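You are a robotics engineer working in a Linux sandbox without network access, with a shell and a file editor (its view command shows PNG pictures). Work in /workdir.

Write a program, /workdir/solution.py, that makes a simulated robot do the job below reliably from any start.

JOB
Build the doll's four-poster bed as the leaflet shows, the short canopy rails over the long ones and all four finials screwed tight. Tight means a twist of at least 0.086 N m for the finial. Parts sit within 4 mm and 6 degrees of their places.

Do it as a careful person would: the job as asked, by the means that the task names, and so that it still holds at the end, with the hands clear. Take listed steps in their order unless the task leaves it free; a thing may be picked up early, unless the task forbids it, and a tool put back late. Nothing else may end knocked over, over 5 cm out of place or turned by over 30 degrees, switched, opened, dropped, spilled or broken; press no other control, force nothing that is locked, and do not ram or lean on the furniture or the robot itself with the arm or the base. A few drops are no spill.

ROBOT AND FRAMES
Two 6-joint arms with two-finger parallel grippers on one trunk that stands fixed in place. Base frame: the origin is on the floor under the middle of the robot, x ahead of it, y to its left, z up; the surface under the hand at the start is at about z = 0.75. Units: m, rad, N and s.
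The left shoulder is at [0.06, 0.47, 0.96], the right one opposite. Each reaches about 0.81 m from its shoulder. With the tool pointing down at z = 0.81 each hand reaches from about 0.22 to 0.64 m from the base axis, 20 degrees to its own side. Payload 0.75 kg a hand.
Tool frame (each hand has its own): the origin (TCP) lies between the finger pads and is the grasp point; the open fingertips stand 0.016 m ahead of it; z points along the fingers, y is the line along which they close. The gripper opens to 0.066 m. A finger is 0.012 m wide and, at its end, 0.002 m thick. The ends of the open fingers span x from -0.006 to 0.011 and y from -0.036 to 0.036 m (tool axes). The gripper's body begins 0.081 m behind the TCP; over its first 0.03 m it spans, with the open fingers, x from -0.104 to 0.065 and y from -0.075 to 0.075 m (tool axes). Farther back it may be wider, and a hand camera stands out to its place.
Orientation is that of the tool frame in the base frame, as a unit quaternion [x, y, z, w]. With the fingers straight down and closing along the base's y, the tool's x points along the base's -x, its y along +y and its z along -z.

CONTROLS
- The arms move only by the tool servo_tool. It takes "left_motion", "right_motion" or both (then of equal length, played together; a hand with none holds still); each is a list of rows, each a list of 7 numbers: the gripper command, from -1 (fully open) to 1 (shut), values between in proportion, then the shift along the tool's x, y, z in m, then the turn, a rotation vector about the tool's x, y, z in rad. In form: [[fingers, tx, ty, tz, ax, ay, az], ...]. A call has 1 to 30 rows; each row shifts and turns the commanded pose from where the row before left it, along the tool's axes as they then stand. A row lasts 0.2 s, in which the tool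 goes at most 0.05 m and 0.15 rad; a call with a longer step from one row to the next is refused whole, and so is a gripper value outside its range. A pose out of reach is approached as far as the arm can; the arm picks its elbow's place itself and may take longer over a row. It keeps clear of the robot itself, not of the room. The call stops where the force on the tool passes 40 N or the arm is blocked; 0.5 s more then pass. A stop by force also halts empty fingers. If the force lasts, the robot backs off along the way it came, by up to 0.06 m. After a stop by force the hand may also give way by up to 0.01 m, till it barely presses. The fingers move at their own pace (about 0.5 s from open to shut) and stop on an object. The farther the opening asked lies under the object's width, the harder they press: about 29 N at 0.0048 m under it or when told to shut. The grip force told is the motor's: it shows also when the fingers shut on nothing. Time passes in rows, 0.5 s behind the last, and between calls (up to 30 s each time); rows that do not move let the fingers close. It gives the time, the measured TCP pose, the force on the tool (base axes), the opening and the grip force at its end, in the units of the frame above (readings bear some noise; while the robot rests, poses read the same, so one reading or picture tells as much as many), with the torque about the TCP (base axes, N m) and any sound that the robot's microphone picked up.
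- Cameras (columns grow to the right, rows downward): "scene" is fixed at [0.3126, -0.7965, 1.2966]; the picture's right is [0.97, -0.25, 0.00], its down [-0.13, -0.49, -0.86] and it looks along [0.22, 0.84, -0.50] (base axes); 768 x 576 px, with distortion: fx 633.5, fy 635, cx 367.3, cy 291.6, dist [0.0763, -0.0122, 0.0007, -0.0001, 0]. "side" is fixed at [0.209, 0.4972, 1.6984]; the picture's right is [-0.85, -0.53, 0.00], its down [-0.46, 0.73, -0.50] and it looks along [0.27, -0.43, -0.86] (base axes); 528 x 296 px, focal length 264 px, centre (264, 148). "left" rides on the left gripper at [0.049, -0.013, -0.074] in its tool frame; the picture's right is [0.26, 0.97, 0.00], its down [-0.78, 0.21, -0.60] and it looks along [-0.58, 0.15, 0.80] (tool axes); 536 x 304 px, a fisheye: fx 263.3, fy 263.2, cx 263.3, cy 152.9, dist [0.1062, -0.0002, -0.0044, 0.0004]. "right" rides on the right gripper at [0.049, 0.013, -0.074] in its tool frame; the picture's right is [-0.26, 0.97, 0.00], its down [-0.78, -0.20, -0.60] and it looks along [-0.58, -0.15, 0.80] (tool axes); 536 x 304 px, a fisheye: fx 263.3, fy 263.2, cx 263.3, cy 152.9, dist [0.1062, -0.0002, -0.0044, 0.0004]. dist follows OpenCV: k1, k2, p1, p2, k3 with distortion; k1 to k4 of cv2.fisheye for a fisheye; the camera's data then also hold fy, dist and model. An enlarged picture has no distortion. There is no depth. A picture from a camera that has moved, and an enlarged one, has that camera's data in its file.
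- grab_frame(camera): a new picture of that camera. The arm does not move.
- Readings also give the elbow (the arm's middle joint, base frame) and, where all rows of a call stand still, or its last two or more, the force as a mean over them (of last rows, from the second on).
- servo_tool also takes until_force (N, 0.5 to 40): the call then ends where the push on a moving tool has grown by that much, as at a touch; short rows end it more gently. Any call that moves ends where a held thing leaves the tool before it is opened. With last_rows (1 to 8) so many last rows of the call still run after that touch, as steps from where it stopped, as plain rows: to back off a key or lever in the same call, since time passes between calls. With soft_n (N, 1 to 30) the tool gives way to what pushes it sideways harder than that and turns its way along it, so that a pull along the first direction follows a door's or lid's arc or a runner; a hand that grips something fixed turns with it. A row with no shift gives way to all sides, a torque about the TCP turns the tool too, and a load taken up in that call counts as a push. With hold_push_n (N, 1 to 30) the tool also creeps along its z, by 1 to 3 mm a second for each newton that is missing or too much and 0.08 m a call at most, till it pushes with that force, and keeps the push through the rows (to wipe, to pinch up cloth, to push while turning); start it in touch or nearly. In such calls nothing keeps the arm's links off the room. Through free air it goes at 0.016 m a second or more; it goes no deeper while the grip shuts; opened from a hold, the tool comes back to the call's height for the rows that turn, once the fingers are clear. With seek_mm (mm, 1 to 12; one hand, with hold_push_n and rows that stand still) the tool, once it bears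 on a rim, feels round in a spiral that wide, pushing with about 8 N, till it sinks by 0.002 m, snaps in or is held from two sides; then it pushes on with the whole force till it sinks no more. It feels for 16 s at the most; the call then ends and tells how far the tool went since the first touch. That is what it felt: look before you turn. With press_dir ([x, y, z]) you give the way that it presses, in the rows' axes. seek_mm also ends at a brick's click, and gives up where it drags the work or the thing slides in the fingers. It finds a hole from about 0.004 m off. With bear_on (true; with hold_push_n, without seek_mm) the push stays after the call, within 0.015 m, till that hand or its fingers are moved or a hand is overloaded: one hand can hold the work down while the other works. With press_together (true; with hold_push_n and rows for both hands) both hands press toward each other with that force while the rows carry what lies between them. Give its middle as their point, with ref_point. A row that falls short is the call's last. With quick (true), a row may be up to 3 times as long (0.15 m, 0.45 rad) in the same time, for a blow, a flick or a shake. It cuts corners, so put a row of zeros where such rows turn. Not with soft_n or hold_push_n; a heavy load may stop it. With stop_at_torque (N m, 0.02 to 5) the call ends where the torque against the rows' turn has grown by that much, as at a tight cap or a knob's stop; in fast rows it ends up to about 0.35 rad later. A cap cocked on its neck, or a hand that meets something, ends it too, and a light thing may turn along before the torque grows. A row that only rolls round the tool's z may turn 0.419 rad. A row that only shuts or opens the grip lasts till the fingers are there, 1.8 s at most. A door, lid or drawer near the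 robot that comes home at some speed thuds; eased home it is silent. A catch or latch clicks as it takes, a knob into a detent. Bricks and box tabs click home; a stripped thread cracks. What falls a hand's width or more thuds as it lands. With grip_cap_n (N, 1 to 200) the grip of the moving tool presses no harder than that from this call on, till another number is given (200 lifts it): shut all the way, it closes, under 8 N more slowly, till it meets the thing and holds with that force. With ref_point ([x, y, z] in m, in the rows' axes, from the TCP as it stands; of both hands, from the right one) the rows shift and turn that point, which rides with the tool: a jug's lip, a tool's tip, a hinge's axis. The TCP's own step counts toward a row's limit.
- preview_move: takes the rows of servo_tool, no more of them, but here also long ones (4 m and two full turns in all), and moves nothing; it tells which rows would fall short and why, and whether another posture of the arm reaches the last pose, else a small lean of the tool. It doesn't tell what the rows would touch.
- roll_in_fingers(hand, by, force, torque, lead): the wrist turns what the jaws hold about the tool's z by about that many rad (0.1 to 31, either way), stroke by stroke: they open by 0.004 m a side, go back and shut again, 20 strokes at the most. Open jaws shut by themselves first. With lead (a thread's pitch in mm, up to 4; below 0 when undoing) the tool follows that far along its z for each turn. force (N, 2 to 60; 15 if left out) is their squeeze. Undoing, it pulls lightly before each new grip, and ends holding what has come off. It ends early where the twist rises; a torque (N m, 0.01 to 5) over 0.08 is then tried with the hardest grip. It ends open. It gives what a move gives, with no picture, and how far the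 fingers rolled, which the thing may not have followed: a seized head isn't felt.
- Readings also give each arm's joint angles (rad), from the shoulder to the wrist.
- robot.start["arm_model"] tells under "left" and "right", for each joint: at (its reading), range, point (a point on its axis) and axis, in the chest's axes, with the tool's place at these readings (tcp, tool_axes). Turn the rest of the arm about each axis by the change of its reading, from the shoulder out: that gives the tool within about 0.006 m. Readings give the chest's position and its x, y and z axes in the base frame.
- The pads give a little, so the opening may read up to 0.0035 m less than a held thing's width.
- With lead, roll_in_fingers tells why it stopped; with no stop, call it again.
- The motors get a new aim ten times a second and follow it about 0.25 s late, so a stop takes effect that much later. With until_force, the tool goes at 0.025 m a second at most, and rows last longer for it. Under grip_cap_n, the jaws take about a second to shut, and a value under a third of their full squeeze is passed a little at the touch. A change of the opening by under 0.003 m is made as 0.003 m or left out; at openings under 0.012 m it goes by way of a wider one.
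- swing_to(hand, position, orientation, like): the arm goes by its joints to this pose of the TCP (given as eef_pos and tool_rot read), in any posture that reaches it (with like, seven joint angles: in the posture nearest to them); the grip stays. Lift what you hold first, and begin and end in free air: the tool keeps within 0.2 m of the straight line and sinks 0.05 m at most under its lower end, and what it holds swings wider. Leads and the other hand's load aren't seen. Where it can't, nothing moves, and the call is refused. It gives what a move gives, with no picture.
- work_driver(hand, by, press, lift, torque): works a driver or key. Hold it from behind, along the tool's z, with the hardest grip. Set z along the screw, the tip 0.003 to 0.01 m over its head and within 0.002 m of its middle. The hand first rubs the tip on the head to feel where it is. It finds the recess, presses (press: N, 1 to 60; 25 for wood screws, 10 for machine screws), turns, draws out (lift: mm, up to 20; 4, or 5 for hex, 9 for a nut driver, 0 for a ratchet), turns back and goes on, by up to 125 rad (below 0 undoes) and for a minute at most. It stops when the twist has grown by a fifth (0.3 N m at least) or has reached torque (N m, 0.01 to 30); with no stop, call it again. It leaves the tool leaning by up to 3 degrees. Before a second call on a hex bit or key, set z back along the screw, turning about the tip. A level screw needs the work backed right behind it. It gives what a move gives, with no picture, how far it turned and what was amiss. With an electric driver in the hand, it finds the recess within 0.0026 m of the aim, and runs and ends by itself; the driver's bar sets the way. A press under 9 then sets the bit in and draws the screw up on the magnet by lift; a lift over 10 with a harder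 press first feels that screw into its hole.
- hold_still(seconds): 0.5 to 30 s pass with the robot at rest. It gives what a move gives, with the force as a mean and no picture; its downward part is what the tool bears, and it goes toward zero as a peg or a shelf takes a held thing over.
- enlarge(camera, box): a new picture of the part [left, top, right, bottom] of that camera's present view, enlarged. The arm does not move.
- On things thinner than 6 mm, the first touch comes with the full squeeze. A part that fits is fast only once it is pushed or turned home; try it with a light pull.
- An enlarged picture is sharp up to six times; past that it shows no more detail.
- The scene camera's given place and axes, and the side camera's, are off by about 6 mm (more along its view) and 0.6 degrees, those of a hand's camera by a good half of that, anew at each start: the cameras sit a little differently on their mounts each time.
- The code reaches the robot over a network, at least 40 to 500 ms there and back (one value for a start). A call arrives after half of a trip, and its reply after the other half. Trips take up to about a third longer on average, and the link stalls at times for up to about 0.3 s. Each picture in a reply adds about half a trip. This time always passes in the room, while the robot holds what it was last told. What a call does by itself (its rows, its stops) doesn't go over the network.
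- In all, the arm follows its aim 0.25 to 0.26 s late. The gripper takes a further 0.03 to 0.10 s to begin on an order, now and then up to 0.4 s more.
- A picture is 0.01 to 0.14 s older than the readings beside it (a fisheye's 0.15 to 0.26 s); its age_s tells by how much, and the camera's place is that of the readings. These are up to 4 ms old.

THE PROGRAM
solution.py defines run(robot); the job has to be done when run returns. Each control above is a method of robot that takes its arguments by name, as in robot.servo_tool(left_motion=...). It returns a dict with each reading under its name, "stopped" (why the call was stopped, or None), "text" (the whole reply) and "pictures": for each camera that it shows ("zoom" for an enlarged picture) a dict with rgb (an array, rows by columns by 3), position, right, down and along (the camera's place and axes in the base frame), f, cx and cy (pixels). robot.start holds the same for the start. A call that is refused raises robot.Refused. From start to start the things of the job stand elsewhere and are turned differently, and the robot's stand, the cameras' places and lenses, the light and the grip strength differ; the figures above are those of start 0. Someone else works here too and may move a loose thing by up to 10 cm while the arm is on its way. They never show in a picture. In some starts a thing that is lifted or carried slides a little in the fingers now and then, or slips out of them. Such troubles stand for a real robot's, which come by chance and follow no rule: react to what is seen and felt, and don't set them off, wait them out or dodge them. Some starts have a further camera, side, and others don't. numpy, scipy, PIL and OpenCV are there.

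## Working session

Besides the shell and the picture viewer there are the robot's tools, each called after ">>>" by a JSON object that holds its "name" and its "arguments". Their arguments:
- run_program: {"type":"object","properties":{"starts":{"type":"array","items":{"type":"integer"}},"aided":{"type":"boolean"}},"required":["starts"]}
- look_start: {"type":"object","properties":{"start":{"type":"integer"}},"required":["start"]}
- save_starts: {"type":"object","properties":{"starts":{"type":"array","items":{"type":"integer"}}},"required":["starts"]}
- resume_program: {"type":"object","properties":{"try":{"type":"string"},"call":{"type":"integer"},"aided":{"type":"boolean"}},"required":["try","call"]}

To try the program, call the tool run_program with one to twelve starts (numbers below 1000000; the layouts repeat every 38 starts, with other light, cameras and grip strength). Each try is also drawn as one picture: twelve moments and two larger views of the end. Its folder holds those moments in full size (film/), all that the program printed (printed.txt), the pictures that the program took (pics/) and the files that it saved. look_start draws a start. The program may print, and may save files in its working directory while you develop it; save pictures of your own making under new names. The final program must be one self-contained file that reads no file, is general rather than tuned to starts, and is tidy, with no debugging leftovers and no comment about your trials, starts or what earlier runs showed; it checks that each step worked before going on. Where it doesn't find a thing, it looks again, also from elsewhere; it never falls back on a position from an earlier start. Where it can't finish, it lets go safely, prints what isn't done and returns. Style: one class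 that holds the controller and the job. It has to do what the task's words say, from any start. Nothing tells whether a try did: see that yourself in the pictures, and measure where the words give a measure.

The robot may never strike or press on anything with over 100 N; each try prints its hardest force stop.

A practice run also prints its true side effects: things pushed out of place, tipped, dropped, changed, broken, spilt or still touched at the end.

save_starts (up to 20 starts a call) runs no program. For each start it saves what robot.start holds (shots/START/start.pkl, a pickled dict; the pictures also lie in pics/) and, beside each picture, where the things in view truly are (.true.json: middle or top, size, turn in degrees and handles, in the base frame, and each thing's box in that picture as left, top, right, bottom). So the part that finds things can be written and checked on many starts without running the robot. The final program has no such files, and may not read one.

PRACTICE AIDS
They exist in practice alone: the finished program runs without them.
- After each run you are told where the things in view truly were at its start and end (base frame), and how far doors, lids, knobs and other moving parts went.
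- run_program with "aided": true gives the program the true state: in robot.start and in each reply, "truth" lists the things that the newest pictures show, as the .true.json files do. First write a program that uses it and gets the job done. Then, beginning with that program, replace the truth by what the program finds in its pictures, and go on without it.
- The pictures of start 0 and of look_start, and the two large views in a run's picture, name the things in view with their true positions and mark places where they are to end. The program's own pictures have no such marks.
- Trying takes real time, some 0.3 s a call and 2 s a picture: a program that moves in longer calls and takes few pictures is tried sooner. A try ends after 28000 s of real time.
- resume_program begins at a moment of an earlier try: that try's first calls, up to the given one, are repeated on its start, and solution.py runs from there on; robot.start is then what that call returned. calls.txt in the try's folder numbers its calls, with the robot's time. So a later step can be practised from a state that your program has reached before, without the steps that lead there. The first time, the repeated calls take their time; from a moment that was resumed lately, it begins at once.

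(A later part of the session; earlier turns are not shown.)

```bash
cd /workdir && cat src/50_moving.py src/70_planning.py
```

```text
    # ------------------------------------------------------------ moving

    def reach(self, arm, tools):
        """The joint readings at which the tool truly has some poses."""
        return joint_angles(inv(self.where(arm.base)) @ tools @ inv(arm.tool.place)) - arm.offsets

    @staticmethod
    def within_range(q):
        folded = q[..., 2] + 0.5 * q[..., 4] * np.cos(q[..., 3]) > 3.05
        return ((q > JOINT_RANGE[0]) & (q < JOINT_RANGE[1])).all(-1) & ~folded & (outreach(q) > 0.12)

    def tool_at(self, arm, q):
        return self.where(arm.base) @ links(q + arm.offsets)[-1] @ arm.tool.place

    def balls(self, arm, q, opening):
        """Balls that fill an arm and its hand at some joint angles."""
        base, poses = self.where(arm.base), links(q + arm.offsets)
        return np.concatenate([moved(base @ poses[-1], hand_balls(arm.side, opening))]
                              + [moved(base @ poses[k], balls) for k, balls in ARM_BALLS.items()], -2)

    def body(self, arm):
        return self.balls(arm, arm.q, arm.opening)

    def floor(self):
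        """The height that the arms stay above: the table's, unless the bed or a tray stands in an unknown place."""
        return TABLE + max([self.corners(thing)[:, 2].max() + 0.02
                            for base in filter(self.is_lost, self.bases) for thing in self.family(base)], default=0)

    def room(self, balls, skip=()):
        """The least gap between each set of balls and the table with all that is on it."""
        points, radii = balls.reshape(-1, 4)[:, :3], 1.1 * balls.reshape(-1, 4)[:, 3]
        gaps, reach = np.minimum(points[:, 2] - self.floor() - radii, 0.03), radii + 0.03
        low, high = (points.T - reach).copy(), (points.T + reach).copy()
        for thing in self.things + self.keep_outs:
            if thing not in skip:
                corners = self.corners(thing)
                near = np.flatnonzero(((low < corners.max(0)[:, None]) & (high > corners.min(0)[:, None])).all(0))
                away = distance(thing.kind.model, apply(inv(self.where(thing)), points[near]), reach[near])
                gaps[near] = np.minimum(gaps[near], away - radii[near])
        return gaps.reshape(balls.shape[:-1]).min(-1)

    def laden(self, arm, q, opening):
        """Balls that fill an arm, its hand and its load."""
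        load = [moved(self.tool_at(arm, q) @ arm.load.place, arm.load.kind.model.balls)] if arm.load else []
        return np.concatenate([self.balls(arm, q, opening)] + load, -2)

    def clearance(self, arm, q, opening):
        """The least gap round an arm and its load, the other arm included, at many joint angles."""
        balls = self.laden(arm, q, opening)
        return np.minimum(self.room(balls, [arm.load]), gap_between(balls, self.body(self.other(arm))))

    def command(self, arm, aims, grip=None, **options):
        """Sends an arm's command through some joint angles."""
        arm.grip = arm.grip if grip is None else grip
        fingers = float(1 - 2 * arm.grip / WIDEST)
        rows = [[fingers, *step] for leg in zip([arm.aim] + aims, aims) for step in strides(*leg)]
        for first in range(0, len(rows), 30):
            reply = self.read(self.robot.servo_tool(**{f'{arm.name}_motion': rows[first:first + 30]}, **options))
            if reply['stopped'] or 'out of reach' in reply['text']:
                arm.aim = arm.q + RESTING_LEAD
                raise RuntimeError(f'the {arm.name} arm fell short: {reply["stopped"] or "out of reach"}')
        arm.aim = aims[-1]
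        return reply

    def drive(self, arm, path, grip=None, free=True, wait=0, rest=1, **options):
        """Takes the joints through a path, with the command leading them by their load and friction."""
        lead, anchor, aims = np.clip(arm.aim - arm.q, *dead_band(arm.q)), arm.q, [arm.aim] * wait
        for q in path:
            moves = np.abs(q - anchor) > (0.0004, 0.0008, 0.0008, 0.002, 0.002, 0.002)
            lead = np.where(moves, np.where(q < anchor, *dead_band(q)), lead)
            anchor = np.where(moves, q, anchor)
            aims.append(anchor + lead)
        reply = self.command(arm, aims + aims[-1:] * rest, grip, **options)
        if free:
            arm.aim = arm.aim + 0.3 * (arm.q - anchor)
        if any(each.load and each.opening < EMPTY for each in self.arms):
            raise RuntimeError('a part has slipped out of the fingers')
        return reply

    def ease(self, arm):
        """Takes the push off whatever an arm bears on."""
        band = dead_band(arm.q)
        self.command(arm, [arm.q + (np.clip(arm.aim - arm.q, *band) + band.mean(0)) / 2])

    def closest(self, arm, q, tool):
        """Joint angles, on from some others, that bring the tool as close to a pose as their range allows."""
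        exact = np.unwrap([q, self.reach(arm, tool)], axis=0)[1]
        if (np.clip(exact, *FULL_RANGE) == exact).all():
            return exact
        return least_squares(lambda trial: twist(inv(tool) @ self.tool_at(arm, trial)) * np.repeat((1000, 150), 3),
                             np.clip(q, *JOINT_RANGE), bounds=FULL_RANGE).x

    def glide(self, arm, tool, pace=0.012, **options):
        """Moves the tool straight to a pose."""
        start, path = self.where(arm.tool), [arm.q]
        step = twist(inv(start) @ tool)
        count = int(max(np.linalg.norm(step[:3]), 0.2 * np.linalg.norm(step[3:])) / pace) + 1
        for part in np.linspace(0, 1, count + 1)[1:]:
            path.append(self.closest(arm, path[-1], start @ nudge(step * part)))
        return self.drive(arm, path[1:], **options)

    def settle(self, arm, tool, tolerance):
        """Glides to a pose, and again while the tool has come to rest too far from it."""
        for _ in range(3):
            if np.linalg.norm((self.where(arm.tool) - tool)[:3, 3]) > tolerance:
                self.glide(arm, tool, pace=0.008)

    @staticmethod
    def between(stops, pace):
        """Joint angles along straight legs through some stops."""
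        path = [stops[0]]
        for a, b in zip(stops, stops[1:]):
            steps = np.array([screws(q) @ (b - a) for q in np.linspace(a, b, 4)])
            length = max(np.linalg.norm(steps[:, :3], axis=1).max(), 0.33 * np.linalg.norm(steps[:, 3:], axis=1).max(),
                         0.15 * np.abs(b - a).max())
            path.extend(np.linspace(a, b, int(length / pace) + 2)[1:])

    def route(self, arm, goal, opening):
        """Stops on a clear way to some joint angles, or None; ways grow from both ends till two of them join."""
        ends = np.array([arm.q, goal])
        end_gaps, tools = self.clearance(arm, ends, opening), self.tool_at(arm, ends)

        def is_clear(a, b):
            for path in (self.between([a, b], pace) for pace in (0.06, 0.012)):
                away = np.linalg.norm((self.tool_at(arm, path)[:, None] - tools) * (0.2, 0.2, 0.2, 1), axis=(2, 3))
                wanted = np.minimum(0.022 * care, (end_gaps + 0.15 * care ** 2 * away).min(1) - 0.003)
                wanted = np.maximum(wanted, np.minimum(end_gaps + 0.3 * away, 0).min(1) - 0.003)
                overhead = outreach(path).min() < min(0.1, outreach(arm.q) - MM)
                if overhead or (self.clearance(arm, path, opening) < wanted).any():
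                    return False
            return True

        def onward(q, size):
            tool, bias = self.tool_at(arm, q), min(1, 2 * self.random.random())
            back = unit((arm.shoulder - tool[:3, 3]) * (1, 1, 0))
            move = self.random.normal(bias * self.random.random(3) @ [EZ, 0.7 * back, -0.7 * tool[:3, 2]], 0.3)
            swing = (self.random.choice([*ends, self.resting(arm)]) - q) * (bias * self.random.random(6)) ** 2
            return np.clip(self.reach(arm, shift(*move * size) @ tool) + 3 * size * swing, *EASY_RANGE)

        trees = [[arm.q]], [[goal]]
        for attempt in range(500):
            care, side = 1 - attempt / 900, attempt % 2
            way = trees[side][int(len(trees[side]) * self.random.random() ** 2)]
            if attempt:
                way = way + [onward(way[-1], self.random.uniform(0.03, min(0.1 + 0.01 * attempt, 0.3)))]
                if not is_clear(*way[-2:]):
                    continue
                trees[side].append(way)
            others = trees[1 - side]
            for other in [min(others, key=lambda other: np.abs(other[-1] - way[-1]).sum())] + others[1:][-2:]:
                if is_clear(way[-1], other[-1]):
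                    stops = other + way[::-1] if side else way + other[::-1]
                    for k in range(len(stops) - 2, 0, -1):
                        if is_clear(stops[k - 1], stops[k + 1]):
                            del stops[k]
                    return self.safer(arm, stops, is_clear) if arm.load else stops
        return None

    def safer(self, arm, stops, is_clear):
        """Bends a clear way so that the load is carried low, not far and well in from the table's edge."""
        def risk(way):
            path = np.linspace(way[:-1], way[1:], 7)
            places = self.tool_at(arm, path) @ arm.load.place
            steps = np.linalg.norm(np.diff(places * (0.1, 0.1, 0.1, 1), axis=0), axis=(2, 3))
            perils = self.peril(arm.load, places) + 0.5
            return (steps * (perils[1:] + perils[:-1])).sum()

        way = np.array([stops[0]] + [a + (b - a) * part for a, b in zip(stops, stops[1:]) for part in (0.3, 1)])
        least, checks = risk(way), 0
        for k in self.random.integers(1, len(way) - 1, 400):
            pulled = way[k] + ((way[k - 1] + way[k + 1]) / 2 - way[k]) * self.random.random(6) * self.random.random()
            trial, tool = way.copy(), shift(*self.random.normal(0, 0.025, 3)) @ self.tool_at(arm, pulled)
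            trial[k] = np.clip(self.reach(arm, tool), *EASY_RANGE)
            if checks < 50 and risk(trial) < 0.99 * least:
                checks += 1
                if is_clear(trial[k - 1], trial[k]) and is_clear(trial[k], trial[k + 1]):
                    way, least = trial, risk(trial)
        return list(way)

    def paced(self, arm, stops):
        """A path through some stops, with shorter steps where there is little room."""
        path = self.between(stops, 0.01)
        slow = np.flatnonzero(self.clearance(arm, path, arm.opening) < 0.028)
        return path[np.unique(np.r_[np.arange(0, len(path), 4), slow - slow % 2, len(path) - 2, len(path) - 1])[1:]]

    def clear_path(self, arm, goal, opening):
        """A path through free air to some joint angles; the other arm, if open, makes way where it must."""
        other = self.other(arm)
        blocked = gap_between(self.laden(arm, goal, opening), self.body(other)) < 0.02
        stops = None if blocked and other.grip else self.route(arm, goal, opening)
        if stops is None and other.grip and (way_out := self.route(other, self.resting(other), other.opening)):
            self.drive(other, self.paced(other, way_out))
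            stops = self.route(arm, goal, opening)
        if stops is None:
            raise RuntimeError(f'the {arm.name} arm finds no clear way')
        return self.paced(arm, stops)

    def travel(self, arm, goal, grip=None):
        self.drive(arm, self.clear_path(arm, goal, max(arm.opening, grip or 0)), grip)

    def rest(self, arms=None):
        for arm in arms or self.arms:
            if np.abs(arm.q - self.resting(arm)).max() > 0.05:
                self.travel(arm, self.resting(arm))

    @staticmethod
    def resting(arm):
        return np.array([-0.2 * arm.side, -0.5, 1.6, 0, 1.3, 0])

    # ------------------------------------------------------------ choosing grips

    def awkwardness(self, q):
        """The cost of a posture: stretched, with a straight wrist, near a joint's end or like one that failed."""
        ends = np.maximum(0, q - JOINT_RANGE[1] + 0.15) + np.maximum(0, JOINT_RANGE[0] + 0.15 - q)
        cost = (8 * np.maximum(0, 0.75 - q[..., 2]) + 8 * np.maximum(0, 0.5 - q[..., 4]) + 16 * ends.sum(-1)
                + 0.06 * (q[..., 3] ** 2 + q[..., 5] ** 2)
                + sum(7 * (np.abs(q - failed).max(-1) < 0.25) for failed in self.shunned))
        return np.where(self.within_range(q), cost, np.inf)

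    def grip_costs(self, arm, part, tools, widths, margin=0.001):
        """What it costs to take a part up, or set it down, with each of many poses of the tool."""
        q = self.reach(arm, np.array([tools, tools @ BACK, shift(0, 0, part.kind.entry + HOVER) @ tools]))
        cost = self.awkwardness(q).max(0) + np.where(np.ptp(q, axis=0).max(-1) < 0.8, 0, np.inf)
        cost[tools[..., 2, 3] - 0.1 * tools[..., 2, 2] < TABLE + 0.04] = np.inf
        usable = np.isfinite(cost)
        if usable.any():
            _, first, same = np.unique(q[0][usable].round(3), axis=0, return_index=True, return_inverse=True)
            q, shut = q[[0, 0, 1]][:, usable][:, first], np.broadcast_to(widths, cost.shape)[usable][first]
            gap = np.concatenate([self.room(self.balls(arm, q[:, k], shut[k] + [[0], [PLAY], [PLAY]]), [part]).min(0)
                                  for k in batches(shut + PLAY, 200)])[same.ravel()]
            cost[usable] += np.maximum(0, max(0.006, 4 * margin) - gap) / 0.002 + np.select(
                [gap > margin, gap > margin - 0.004], [0, CRAMPED * (1 + (margin - gap) / 0.002)], np.inf)
        return cost

    @staticmethod
    def peril(part, places):
        """The cost of having a part high up or near the table's edge."""
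        x, _, z = np.moveaxis(apply(places, [part.kind.model.middle])[..., 0, :] - TABLE * EZ, -1, 0)
        return 6 * z + (15 + 200 * z) * np.maximum(0, INLAND - x)

    def meeting(self, part, giver, given, taken):
        """The cheapest way to hand a part over in the air: its cost, both grips' numbers and the part's pose."""
        taker, off_centre = self.other(giver), np.hypot(given.grips[:, None, 0, 3], taken.grips[:, 0, 3])
        costs = given.costs[:, None] + taken.costs + (off_centre / 0.06) ** 2
        costs[cdist(given.grips[:, :3, 3], taken.grips[:, :3, 3]) < 0.024] = np.inf
        costs[:, part.kind.spans > taken.widths] = np.inf
        pairs = []
        for a, b in zip(*np.unravel_index(np.argsort(costs, None)[:min(np.isfinite(costs).sum(), 6000)], costs.shape)):
            gap = gap_between(moved(given.grips[a], hand_balls(giver.side, given.widths[a] + PLAY)),
                              moved(taken.grips[b], hand_balls(taker.side, taken.widths[b] + 2 * PLAY)))
            if gap > 0.006:
                pairs.append((a, b, costs[a, b] + max(0, 0.014 - gap) / 0.005))
                if len(pairs) == 60:
                    break
        if not pairs:
            return None
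        a, b, costs = map(np.array, zip(*pairs))
        places = np.tile(pose(), (1500, 1, 1))
        places[:, :3, :3] = Rotation.random(len(places), self.random).as_matrix()
        places[:, :3, 3] = self.random.uniform((0.32, -0.1, 0.88), (0.54, 0.1, 1.16), (len(places), 3))
        places = places @ shift(*-part.kind.model.middle)
        places = places[self.room(moved(places, part.kind.model.balls[::3]), [part]) > 0.028][:800]
        sides = ((giver, places[:, None] @ given.grips[a]), (taker, places[:, None] @ taken.grips[b]))
        costs = costs + self.peril(part, places)[:, None] + sum(self.awkwardness(self.reach(*side)) for side in sides)
        for i, k in zip(*np.unravel_index(np.argsort(costs, None)[:min(np.isfinite(costs).sum(), 200)], costs.shape)):
            if self.leeway(part, [(arm, tools[i, k]) for arm, tools in sides]) > 0.01:
                return Record(cost=costs[i, k] + 1.6, given=a[k], taken=b[k], place=places[i], taker=taker)
        return None

    def leeway(self, part, sides):
        """The room to spare while two hands, given as (arm, tool), take turns to close in on a part and back off."""
        q = np.array([self.reach(arm, tool @ np.array([pose(), BACK, BACK @ BACK])) for arm, tool in sides])
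        if not self.within_range(q).all() or np.ptp(q, axis=1).max() > 0.8:
            return -np.inf
        first, second = (self.balls(arm, angles, 0.03) for (arm, _), angles in zip(sides, q))
        gaps = np.minimum(gap_between(first, second[0]), gap_between(second, first[0])) + (0.004, 0, 0)
        return min(*gaps, self.room(np.r_[first, second], [part]).min() - 0.018)

    def free_places(self, part, roughness):
        """Poses in which a part could rest on a free spot of a tray."""
        sort, count = part.kind, 400
        spots = np.vstack([apply(self.where(tray), self.random.uniform(*tray.kind.model.bounds, (count, 3)))
                           for tray in self.trays])
        places = turn(EZ, self.random.uniform(0, 2 * np.pi, len(spots))) @ self.random.choice(sort.rests, len(spots))
        places[:, :2, 3] += spots[:, :2]
        under = apply(places, self.random.uniform(*sort.model.bounds + [[-0.012], [0.012]], (40, 3)))
        heights = self.ground(under.reshape(-1, 3), [thing for thing in self.things if thing is not part])
        heights = heights.reshape(len(spots), -1)
        places[:, 2, 3] += heights.max(1)
        return places[(np.ptp(heights, axis=1) < roughness) & (heights.max(1) > TABLE + 4 * MM)]

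    def relay(self, part, giver, given, wanted):
        """The cheapest way to put a finial on a tray, from where a hand can take it with a better grip."""
        places, again = self.free_places(part, MM), min(taken.costs.min() for taken in wanted) + 10
        k, onward = np.flatnonzero(FINIAL.grips[:, 1, 1] > 0.99), np.inf
        for arm, taken in zip(self.arms, wanted):
            costs = self.grip_costs(arm, part, places[:, None] @ taken.grips[k], taken.widths[k], 0.0015)
            onward = np.minimum(onward, (costs + np.minimum(taken.costs[k], again)).min(1) + self.peril(part, places))
            if arm is giver:
                thither = costs.min(1)
        upright = places[:, 2, 2] > 0.9
        best = np.concatenate([np.argsort(thither + onward + 99 * others)[:25] for others in (upright, ~upright)])
        places, a = places[best, None] @ part.kind.alike, np.argsort(given.costs)[:12]
        costs = self.grip_costs(giver, part, places[:, :, None] @ given.grips[a], given.widths[a], 0)
        costs += onward[best, None, None] + given.costs[a]
        i, j, k = np.unravel_index(costs.argmin(), costs.shape)
        return Record(cost=costs[i, j, k] + 5, given=a[k], place=places[i, j], taker=None)

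    def aside(self, part, giver, given):
        """The cheapest way to lay a part down, as low as may be, on a free spot."""
        places, a = self.free_places(part, MM if part.kind is FINIAL else 0.017)[:, None], given.costs.argmin()
        places = (places @ part.kind.alike).reshape(-1, 4, 4)
        costs = self.grip_costs(giver, part, places @ given.grips[a], given.widths[a], 0)
        costs += self.peril(part, places) + 100 * (apply(places, [part.kind.model.middle])[:, 0, 2] - TABLE)
        return Record(cost=costs.min() + 12, given=a, place=places[costs.argmin()], taker=None) if len(costs) else None

    def prospect(self, part, move):
        """The cost of taking a part up once it has been pushed along; endless if something is in its way."""
        sort, place = part.kind, move @ self.where(part)
        before, after = self.room(moved(np.array([self.where(part), place]), sort.model.balls), [part])
        if after < min(before, 0) - 3 * MM:
            return np.inf
        cost = min(self.grip_costs(arm, part, place @ sort.approaches, sort.spans).min() for arm in self.arms)
        return min(cost, 3 * CRAMPED) + 3 * self.peril(part, place)

    def pushes(self, part):
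        """Ways to push a part along with the fingertips, the cheaper the better it can be taken afterward."""
        middle, count = apply(self.where(part), part.kind.model.middle), 300
        for ahead in (turn(EZ, self.random.random()) @ spins(24))[:, :3, 0]:
            move = shift(*ahead * self.random.uniform(0.025, 0.06))
            onward = self.prospect(part, move)
            if np.isinf(onward):
                continue
            rays = ahead + np.outer(self.random.uniform(-0.012, 0.012, count), EZ)
            depths = self.cast(middle - ahead, rays, [part])[0]
            rear = depths < depths.min() + 4 * MM
            tips = middle - ahead + rays[rear] * (depths - self.random.uniform(0.004, 0.015, count))[rear, None]
            yaws, rolls = self.random.uniform(0, 2 * np.pi, (2, len(tips)))
            starts = turn(EZ, yaws) @ turn(EY, np.pi + self.random.normal(0, 0.3, len(tips))) @ turn(EZ, rolls)
            starts[:, :3, 3] = tips - 0.0145 * starts[:, :3, 2]
            ends = shift(*0.01 * ahead) @ move @ starts
            for arm in self.arms if len(tips) else ():
                q = self.reach(arm, np.array([starts @ BACK, starts, (starts + ends) / 2, ends, ends @ BACK]))
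                hands, costs = self.balls(arm, q, 0), self.awkwardness(q).max(0) + 200 * (tips - middle)[:, 2]
                clear = (self.room(hands[:2]).min(0) > MM) & (self.room(hands[2:], [part]).min(0) > 0)
                for k in np.flatnonzero(clear & np.isfinite(costs) & (np.ptp(q, axis=0).max(-1) < 0.8)):
                    yield Record(cost=costs[k] + onward, arm=arm, start=starts[k], end=ends[k])

    def wanted_grips(self, part, seats):
        """For each arm and grip, the cost of getting a part into one of some seats, if need be by the other arm."""
        sort = part.kind
        tools = (self.where(self.frame) @ seats)[:, None] @ sort.grips
        direct = [sort.costs + self.grip_costs(arm, part, tools, sort.widths, 0.002).min(0) for arm in self.arms]
        wanted = []
        for own, others in zip(direct, direct[::-1]):
            apart = np.linalg.norm((sort.grips - sort.grips[others.argmin()])[:, :3, 3], axis=1) > 0.04
            costs = np.minimum(own, np.where(apart, sort.costs + others.min() + 8, np.inf))
            wanted.append(Record(grips=sort.grips, widths=sort.widths, costs=costs))
        return wanted

    def plan(self, part, seats, detour):
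        """The cheapest way to get a part into one of some seats: which arm takes it how, and how it is passed on."""
        sort, holder, wanted, plans = part.kind, self.holder(part), self.wanted_grips(part, seats), []
        for arm, own, others in zip(self.arms, wanted, wanted[::-1]):
            if holder is arm:
                given = self.present_grip(arm)
                costs = self.grip_costs(arm, part, self.where(self.frame) @ seats @ given.grips, arm.opening, -MM)
                ways = [Record(cost=costs.min() - detour, seat=seats[costs.argmin()])]
            elif holder is None:
                costs = self.grip_costs(arm, part, self.where(part) @ sort.approaches, sort.spans)
                given = Record(grips=sort.grips, widths=sort.widths, costs=costs + 0.4 * sort.costs)
                ways = [Record(cost=(costs + own.costs).min() - detour, given=(costs + own.costs).argmin())]
            else:
                continue
            if given.costs.min() + min(own.costs.min(), others.costs.min()) + 3 < min(way.cost for way in plans + ways):
                ways.append(self.relay(part, arm, given, wanted) if sort is FINIAL
                            else self.meeting(part, arm, given, others))
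            plans += [Record(part=part, arm=arm, **vars(way)) for way in ways if way]
        return min(plans, key=lambda plan: plan.cost)

    @staticmethod
    def present_grip(arm):
        return Record(grips=inv(arm.load.place)[None], widths=np.array([arm.opening + 2 * MM]), costs=np.zeros(1))
```

View /workdir/runs/045_start224/film.png

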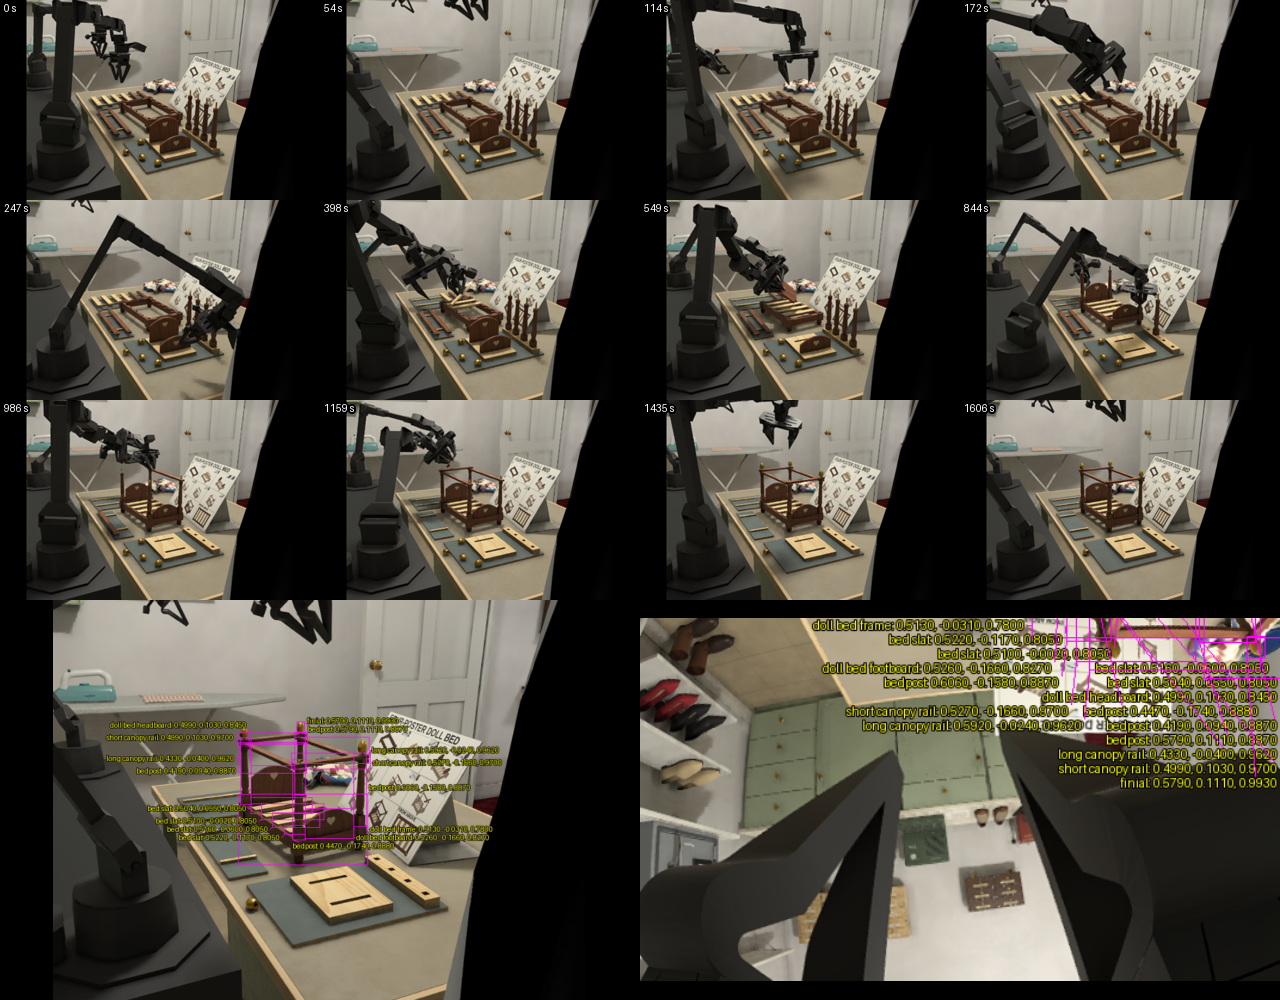

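```bash
cd /workdir && cut -c1-260 runs/045_start224/calls.txt | tail -120; cat tools/calls.py
```

```text
683 1342.7 s enlarge
684 1343.2 s enlarge
685 1345.6 s servo_tool
686 1346.0 s enlarge
687 1346.6 s enlarge
688 1348.4 s servo_tool
689 1349.8 s servo_tool
690 1351.8 s servo_tool
691 1352.1 s enlarge
692 1352.7 s enlarge
693 1362.1 s servo_tool
694 1364.8 s servo_tool
695 1365.1 s enlarge
696 1366.7 s servo_tool
697 1368.6 s servo_tool
698 1370.1 s servo_tool
699 1372.4 s servo_tool
700 1372.7 s enlarge
701 1381.2 s servo_tool
702 1388.3 s servo_tool
703 1389.5 s servo_tool
704 1389.9 s enlarge
705 1390.5 s enlarge
706 1392.9 s servo_tool
707 1395.0 s servo_tool
708 1395.3 s enlarge
709 1395.9 s enlarge
710 1398.5 s servo_tool
711 1399.8 s servo_tool
712 1402.1 s servo_tool
713 1402.5 s enlarge
714 1403.0 s enlarge
715 1405.3 s servo_tool
716 1405.7 s enlarge
717 1406.3 s enlarge
718 1408.2 s servo_tool
719 1409.7 s servo_tool
720 1411.6 s servo_tool
721 1412.0 s enlarge
722 1412.6 s enlarge
723 1421.1 s servo_tool
724 1423.2 s servo_tool
725 1426.5 s servo_tool
726 1431.8 s servo_tool
727 1434.6 s servo_tool
728 1435.0 s enlarge
729 1437.8 s servo_tool
730 1438.1 s enlarge
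731 1443.2 s servo_tool
732 1443.5 s enlarge
733 1447.1 s servo_tool
734 1447.5 s enlarge
735 1453.2 s servo_tool
736 1453.6 s enlarge
737 1454.9 s servo_tool
738 1456.0 s servo_tool
739 1459.5 s servo_tool
740 1464.8 s servo_tool
741 1467.8 s servo_tool
742 1468.2 s enlarge
743 1470.6 s servo_tool
744 1470.9 s enlarge
745 1475.1 s servo_tool
746 1475.5 s enlarge
747 1479.1 s servo_tool
748 1479.5 s enlarge
749 1483.2 s servo_tool
750 1483.6 s enlarge
751 1485.1 s servo_tool
752 1486.2 s servo_tool
753 1489.0 s servo_tool
754 1494.3 s servo_tool
755 1497.5 s servo_tool
756 1497.8 s enlarge
757 1500.2 s servo_tool
758 1500.6 s enlarge
759 1504.3 s servo_tool
760 1504.7 s enlarge
761 1508.3 s servo_tool
762 1508.7 s enlarge
763 1511.8 s servo_tool
764 1512.1 s enlarge
765 1519.9 s servo_tool
766 1520.3 s enlarge
767 1521.8 s servo_tool
768 1523.0 s servo_tool
769 1526.1 s servo_tool
770 1531.6 s servo_tool
771 1534.5 s servo_tool
772 1534.9 s enlarge
773 1537.7 s servo_tool
774 1538.0 s enlarge
775 1542.0 s servo_tool
776 1542.4 s enlarge
777 1544.9 s servo_tool
778 1545.2 s enlarge
779 1547.8 s servo_tool
780 1548.1 s enlarge
781 1551.6 s servo_tool
782 1552.0 s enlarge
783 1554.9 s servo_tool
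784 1555.3 s enlarge
785 1559.3 s servo_tool
786 1559.7 s enlarge
787 1564.6 s servo_tool
788 1567.5 s servo_tool
789 1572.5 s servo_tool
790 1575.2 s servo_tool
791 1575.6 s enlarge
792 1578.1 s servo_tool
793 1578.5 s enlarge
794 1583.0 s servo_tool
795 1583.4 s enlarge
796 1585.9 s servo_tool
797 1586.2 s enlarge
798 1590.0 s servo_tool
799 1590.4 s enlarge
800 1598.3 s servo_tool
801 1600.8 s servo_tool
802 1605.7 s servo_tool
"""tools/calls.py 36.96 first last [name filters]"""
import pickle, sys, numpy as np
run,start=sys.argv[1].split('.'); a0,a1=int(sys.argv[2]),int(sys.argv[3]); names=sys.argv[4:]
f=open('/workdir/runs/%03d_start%s/rec.pkl'%(int(run),start),'rb')
while True:
    try: n,nm,k,r=pickle.load(f)
    except EOFError: break
    if n>a1: break
    if n>=a0:
        if nm=='servo_tool':
            a='left' if 'left_motion' in k else 'right'
            print(n,a[0],len(k[a+'_motion']),r['clock'],(np.array(r[a+'_eef_pos'])*1e3).round().astype(int),'F',r[a+'_contact_force'],'o%.1f'%(r[a+'_opening']*1e3),'q',np.delete(r[a+'_joint angles'],2).round(2), (r['stopped'] or '')[:80], *[l[:200] for l in r['text'].split('\n') if 'heard' in l or 'reach' in l])
        else: print(n,nm,k.get('camera'),*[(t['name'][-9:],(np.array(t['centre'])*1e3).round().astype(int).tolist(),t['yaw'],t['tilt']) for t in r.get('truth',[]) if any(x in t['name'] for x in names)])
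```

```bash
cd /workdir && cat src/15_arm.py src/80_job.py
```

```text
# ---------------------------------------------------------------- the arms

SHOULDER = np.array([0.06, 0.47, 0.96])
ELBOW_OFFSET, LINK, HAND = 0.05955, 0.3, 0.1997
UPPER_ARM = np.hypot(ELBOW_OFFSET, LINK)
JOINTS = [(EZ, pose()), (EY, pose()), (EY, shift(ELBOW_OFFSET, 0, LINK) @ turn(EY, -np.pi / 2)),
          (EX, shift(LINK, 0, 0)), (EY, pose()), (EX, pose())]
FLANGE = shift(HAND, 0, 0) @ turn(EY, np.pi / 2)
JOINT_RANGE = np.array([(-2.0, -1.7, 0.43, -2.95, 0.2, -2.95), (2.0, 1.17, 2.5, 2.95, 2.1, 2.95)])
EASY_RANGE, FULL_RANGE = JOINT_RANGE + [[0.12], [-0.05]], JOINT_RANGE + [[-0.08], [0.04]]
ARM_MASSES, LINK_WEIGHT = ((1, (0.02, 0, 0.2)), (2, (0.17, 0, 0)), (6, (0, 0, -0.115))), 7.5
RESTING_LEAD = np.array([0, -7, -9, 0, -3, 0]) / 1000  # of the command, at the start and after a stop
READING_NOISE = np.repeat([0.0001, 0.001], 3)
POSTURE_NOISE = np.repeat([0.0002, 0.0013], 3)  # the part of the tool's error that is new in each posture
WIDEST = 0.066
CAMERA_MOUNTS = {'left': nudge(np.array([48.75, -12.75, -74.54, -543.8, -418.4, 1264.5]) / 1000),
                 'right': nudge(np.array([47.8, 13.36, -73.84, -447.9, -582.5, 1759.1]) / 1000)}


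def links(q):
    """Poses of the six links and of the tool, from the shoulder, for one set of joint angles or many."""
    poses = [pose()]
    for k, (axis, offset) in enumerate(JOINTS):
        poses.append(poses[-1] @ offset @ turn(axis, q[..., k]))
    return poses[1:] + [poses[-1] @ FLANGE]


def screws(q):
    """The shift and turn of the tool, in its own axes, that each joint makes."""
    *poses, tool = links(q)
    return np.array([adjoint(inv(tool) @ T)[:, 3:] @ axis for T, (axis, _) in zip(poses, JOINTS)]).T


def joint_angles(tool):
    """Joint angles for poses of the tool from the shoulder, with the elbow up; stretched where out of reach."""
    wrist = tool @ inv(FLANGE)
    x, y, z = np.moveaxis(wrist[..., :3, 3], -1, 0)
    waist, rise, span = np.arctan2(y, x), np.arctan2(z, np.hypot(x, y)), np.sqrt(x * x + y * y + z * z)
    above = np.arccos(np.clip((UPPER_ARM ** 2 + span ** 2 - LINK ** 2) / (2 * UPPER_ARM * span), -1, 1))
    below = np.arccos(np.clip((LINK ** 2 + span ** 2 - UPPER_ARM ** 2) / (2 * LINK * span), -1, 1))
    shoulder, pitch = np.pi / 2 - rise - above - np.arctan2(ELBOW_OFFSET, LINK), below - rise
    M = turn(EY, -pitch) @ turn(EZ, -waist) @ wrist
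    return np.stack([waist, shoulder, pitch - shoulder + np.pi / 2, np.arctan2(M[..., 1, 0], -M[..., 2, 0]),
                     np.arccos(np.clip(M[..., 0, 0], -1, 1)), np.arctan2(M[..., 0, 1], M[..., 0, 2])], -1)


def strides(start, end):
    """Shifts and turns of the tool, each short enough for a row, that take the joints straight to new angles."""
    for count in itertools.count(2):
        tools = links(np.linspace(start, end, count))[-1]
        steps = np.array([twist(step) for step in inv(tools[:-1]) @ tools[1:]])
        if (np.linalg.norm(steps.reshape(-1, 2, 3), axis=2) < (0.046, 0.138)).all():
            return steps.tolist()


def outreach(q):
    """How far the wrist is from the upright axis of the first joint."""
    return ELBOW_OFFSET * np.cos(q[..., 1]) + LINK * (np.sin(q[..., 1]) + np.sin(q[..., 1] + q[..., 2]))


def dead_band(q):
    """How far each joint's command must lead it, downward and upward, against its load and its friction."""
    poses, torques = links(q), np.zeros(6)
    for link, centre in ARM_MASSES:
        for k in range(min(link, 5) + 1):
            lever = apply(poses[link], centre) - poses[k][:3, 3]
            torques[k] -= LINK_WEIGHT * np.cross(poses[k][:3, :3] @ JOINTS[k][0], lever)[2]
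    sag = torques * (0, -2.9, -1.48, -8.42, -4.37, 0)
    friction = (2.44, 8.57, 6.71, 2.26, 3.77, 2.82) + np.abs(torques) * (0, 1.55, 0, 0, 0, 0)
    return np.array([sag - friction, sag + friction]) / 1000


def rods(*segments):
    """Balls (x, y, z, radius) strung between pairs of balls that are given in mm."""
    balls = []
    for a, b in np.array(segments, float):
        part, length = 0, max(np.linalg.norm(b[:3] - a[:3]), 1e-6)
        while part < 1 - 0.3 * b[3] / length:
            balls.append(a + (b - a) * part)
            part += 1.1 * balls[-1][3] / length
        balls.append(b)
    return np.array(balls) * MM


FINGER = rods([(0.5, 1.8, 14.7, 2), (-24, 10, -50, 10.5)], [(7, 1.8, 14.7, 2), (14, 6.5, -24, 7)],
              [(20, 8.5, -36, 9), (18, 11, -54, 12)], [(3, 4.5, -4, 5), (-2, 13, -52, 13.5)],
              [(-9, 12, -70, 16), (9, 12, -70, 16)], [(19, 13, -36, 7), (22, 20, -50, 8.5)])
PALM = rods([(-15, -60, -97, 21), (-15, 60, -97, 21)], [(7, -60, -97, 21), (7, 60, -97, 21)],
            [(-99, -10, -110, 16), (-45, -10, -127, 16)], [(-99, 10, -110, 16), (-45, 10, -127, 16)],
            [(-5, 0, -135, 37), (-5, 0, -200, 37)])
HAND_CAMERA = rods([(50, -13, -84, 17), (30, -13, -98, 13)])
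ARM_BALLS = {1: rods([(0, 0, 225, 45), (0, 0, 300, 45)]), 2: rods([(0, 0, 0, 50), (270, 0, 0, 36)])}


def hand_balls(side, opening):
    """Balls that fill a hand, in its tool's axes; side is 1 for the left hand and -1 for the right."""
    shut = np.r_[FINGER, FINGER * (1, -1, 1, 1), PALM, HAND_CAMERA * (1, side, 1, 1)]
    slide = np.zeros_like(shut)
    slide[:2 * len(FINGER), 1] = np.repeat([0.5, -0.5], len(FINGER))
    return shut + np.multiply.outer(opening, slide)


def moved(T, balls):
    centres = apply(T, balls[..., :3])
    return np.concatenate([centres, np.broadcast_to(balls[..., 3:], centres.shape[:-1] + (1,))], -1)


def gap_between(balls, others):
    """The least gap between each of many sets of balls and one further set."""
    a, b = balls[..., :3], others[:, :3]
    squares = (a * a).sum(-1)[..., None] + (b * b).sum(-1) - 2 * a @ b.T
    return ((np.sqrt(np.abs(squares)) - others[:, 3]).min(-1) - balls[..., 3]).min(-1)

    # ------------------------------------------------------------ the job

    def sits(self, part, seat):
        """Whether a part is down in a seat; the canopy may sway with the posts."""
        place = inv(self.where(self.frame)) @ self.where(part)
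        if np.linalg.norm((place - seat)[:3, 3]) > 0.02:
            return False
        seat = max(seat @ part.kind.alike, key=lambda each: each[:3, 0] @ place[:3, 0])
        offset, (*tilt, yaw) = self.offset(part, seat), rotvec(inv(seat) @ place)
        square = part.kind is FINIAL or np.hypot(*tilt) < 0.1 and abs(yaw) < 0.2
        sway, slack = (0.011, max(0.003, part.kind.entry / 4)) if seat[2, 3] > STUD[2] else (0.003, 0.003)
        return square and np.abs(offset[:, :2]).max() < sway and -0.008 < offset[:, 2].max() < slack

    def occupant(self, sort, seat):
        """The part that has been left sitting in a seat, or None."""
        return next((part for part in self.family(self.frame) if part.kind is sort and self.sits(part, seat)), None)

    def is_seated(self, part):
        return any(sort is part.kind and self.sits(part, seat) for sort, seat in STEPS)

    def is_open(self, sort, seat):
        """Whether a seat is empty, and no later part on the same posts stands for it being filled."""
        ends = apply(seat, sort.ends)[:, :2]
        later = [(other, above) for other, above in STEPS
                 if above[2, 3] > seat[2, 3] and cdist(ends, apply(above, other.ends)[:, :2]).min() < MM]
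        return not any(self.occupant(*step) for step in [(sort, seat)] + later)

    def obstructs(self, part, seat):
        """Whether a part lies where another of its kind would have to go down into a seat."""
        way = inv(self.where(part)) @ self.where(self.frame) @ seat
        gap = distance(part.kind.model, apply(way, part.kind.model.balls[:, :3])).min()
        return not self.holder(part) and gap < part.kind.entry + 0.008

    def install(self, sort, seat):
        """Does one step of the leaflet, and sees that the part sits."""
        parts = [part for part in self.things if part.kind is sort and (self.holder(part) or not self.is_seated(part))]
        parts = [part for part in parts if self.obstructs(part, seat)] or parts
        for arm in self.arms:
            if arm.load and arm.load not in parts:
                self.put_aside(arm)
        if all(map(self.is_lost, parts)):
            self.hidden.clear()
            raise RuntimeError(f'no {sort.name} is to be seen')
        arm, seat = self.fetch([part for part in parts if not self.is_lost(part)], seat @ sort.alike)
        part = arm.load
        self.insert(arm, seat)
        self.let_go(arm, self.frame)
        self.verify(self.arms, part)
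        if not self.sits(part, seat):
            raise RuntimeError(f'the {sort.name} does not sit in its place')

    def withdraw(self, arm):
        """Takes a hand away from where something went wrong; a part that already sits in a seat stays there."""
        tool = self.where(arm.tool)
        clear = shift(0, 0, arm.load.kind.entry + HOVER) @ tool if arm.load else tool @ BACK
        here, there = self.clearance(arm, np.array([arm.q, self.reach(arm, clear)]), arm.opening)
        if arm.load and self.is_seated(arm.load):
            self.let_go(arm, self.frame)
        elif not (arm.grip or arm.load):
            self.release(arm)
        elif here < min(there, 0.008):
            self.glide(arm, clear, pace=0.006)
        self.rest([arm])

    def free_hands(self):
        """Feels what the hands still hold and takes them away, the freer one first."""
        for arm in self.arms:
            if arm.load:
                self.set_fingers(arm, 0)
                if arm.opening < EMPTY:
                    self.lose(arm.load)
                    arm.load = None
        for arm in sorted(self.arms, key=lambda arm: bool(arm.load) - self.room(self.body(arm))):
            self.attempt('take a hand away', self.withdraw, arm)
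        self.rest()

    def check_load(self, arm):
        """Looks at a held part afresh; if it can't be made out, it is put down and looked for there."""
        part = arm.load
        for _ in range(2):
            self.suspect(part, 2)
            if self.gauge_load(arm):
                return
        self.put_aside(arm)
        self.lose(part)

    def recover(self):
        """After a setback: frees the hands and finds out where everything is now."""
        self.free_hands()
        for arm in self.arms:
            if arm.load:
                self.check_load(arm)
        self.review()

    def check(self):
        """Looks the finished bed over and takes the hands away."""
        self.review()
        self.rest()
        if len(self.tasks()) > 1:
            raise RuntimeError('not every part shows in its place')
        self.checked = True

    def tasks(self):
        """What is still to do, in order, as (words, method, arguments)."""
        if not self.surveyed:
            return [('find the kit and build the bed', self.survey, ())]
        lost = [thing for thing in self.things if self.is_lost(thing) and thing not in self.hidden]
        return ([(f'find a {thing.kind.name}', self.search, (thing,)) for thing in lost]
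                + [(f'fit a {step[0].name}', self.install, step) for step in STEPS if self.is_open(*step)]
                + [('tighten a finial', self.tighten, (finial,)) for finial in self.finials if finial not in self.tight]
                + [('check the finished bed', self.check, ())] * (not self.checked))

    def build(self):
        """Works through the tasks; a setback is answered by a fresh look and a new try."""
        setbacks, shaken = [], False
        while (tasks := self.tasks()) and len(setbacks) < 25 and setbacks.count(len(tasks)) < 6:
            words, method, arguments = ('recover', self.recover, ()) if shaken else tasks[0]
            shaken = not self.attempt(words, method, *arguments)
            if shaken:
                setbacks.append(len(tasks))
                self.shunned += [arm.q for arm in self.arms]
            elif method in (self.install, self.tighten):
                self.shunned.clear()
        if tasks:
            self.attempt('free the hands', self.free_hands)
            for arm in self.arms:
                if arm.load:
                    self.attempt('let go', self.put_aside, arm)
            self.attempt('take the hands away', self.rest)
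            print('Not done:', '; '.join(words for words, _, _ in tasks))

    def attempt(self, words, method, *arguments):
        try:
            method(*arguments)
        except (RuntimeError, ValueError, self.robot.Refused) as trouble:
            print(f'Setback while trying to {words}: {trouble}')
            return False
        return True
```

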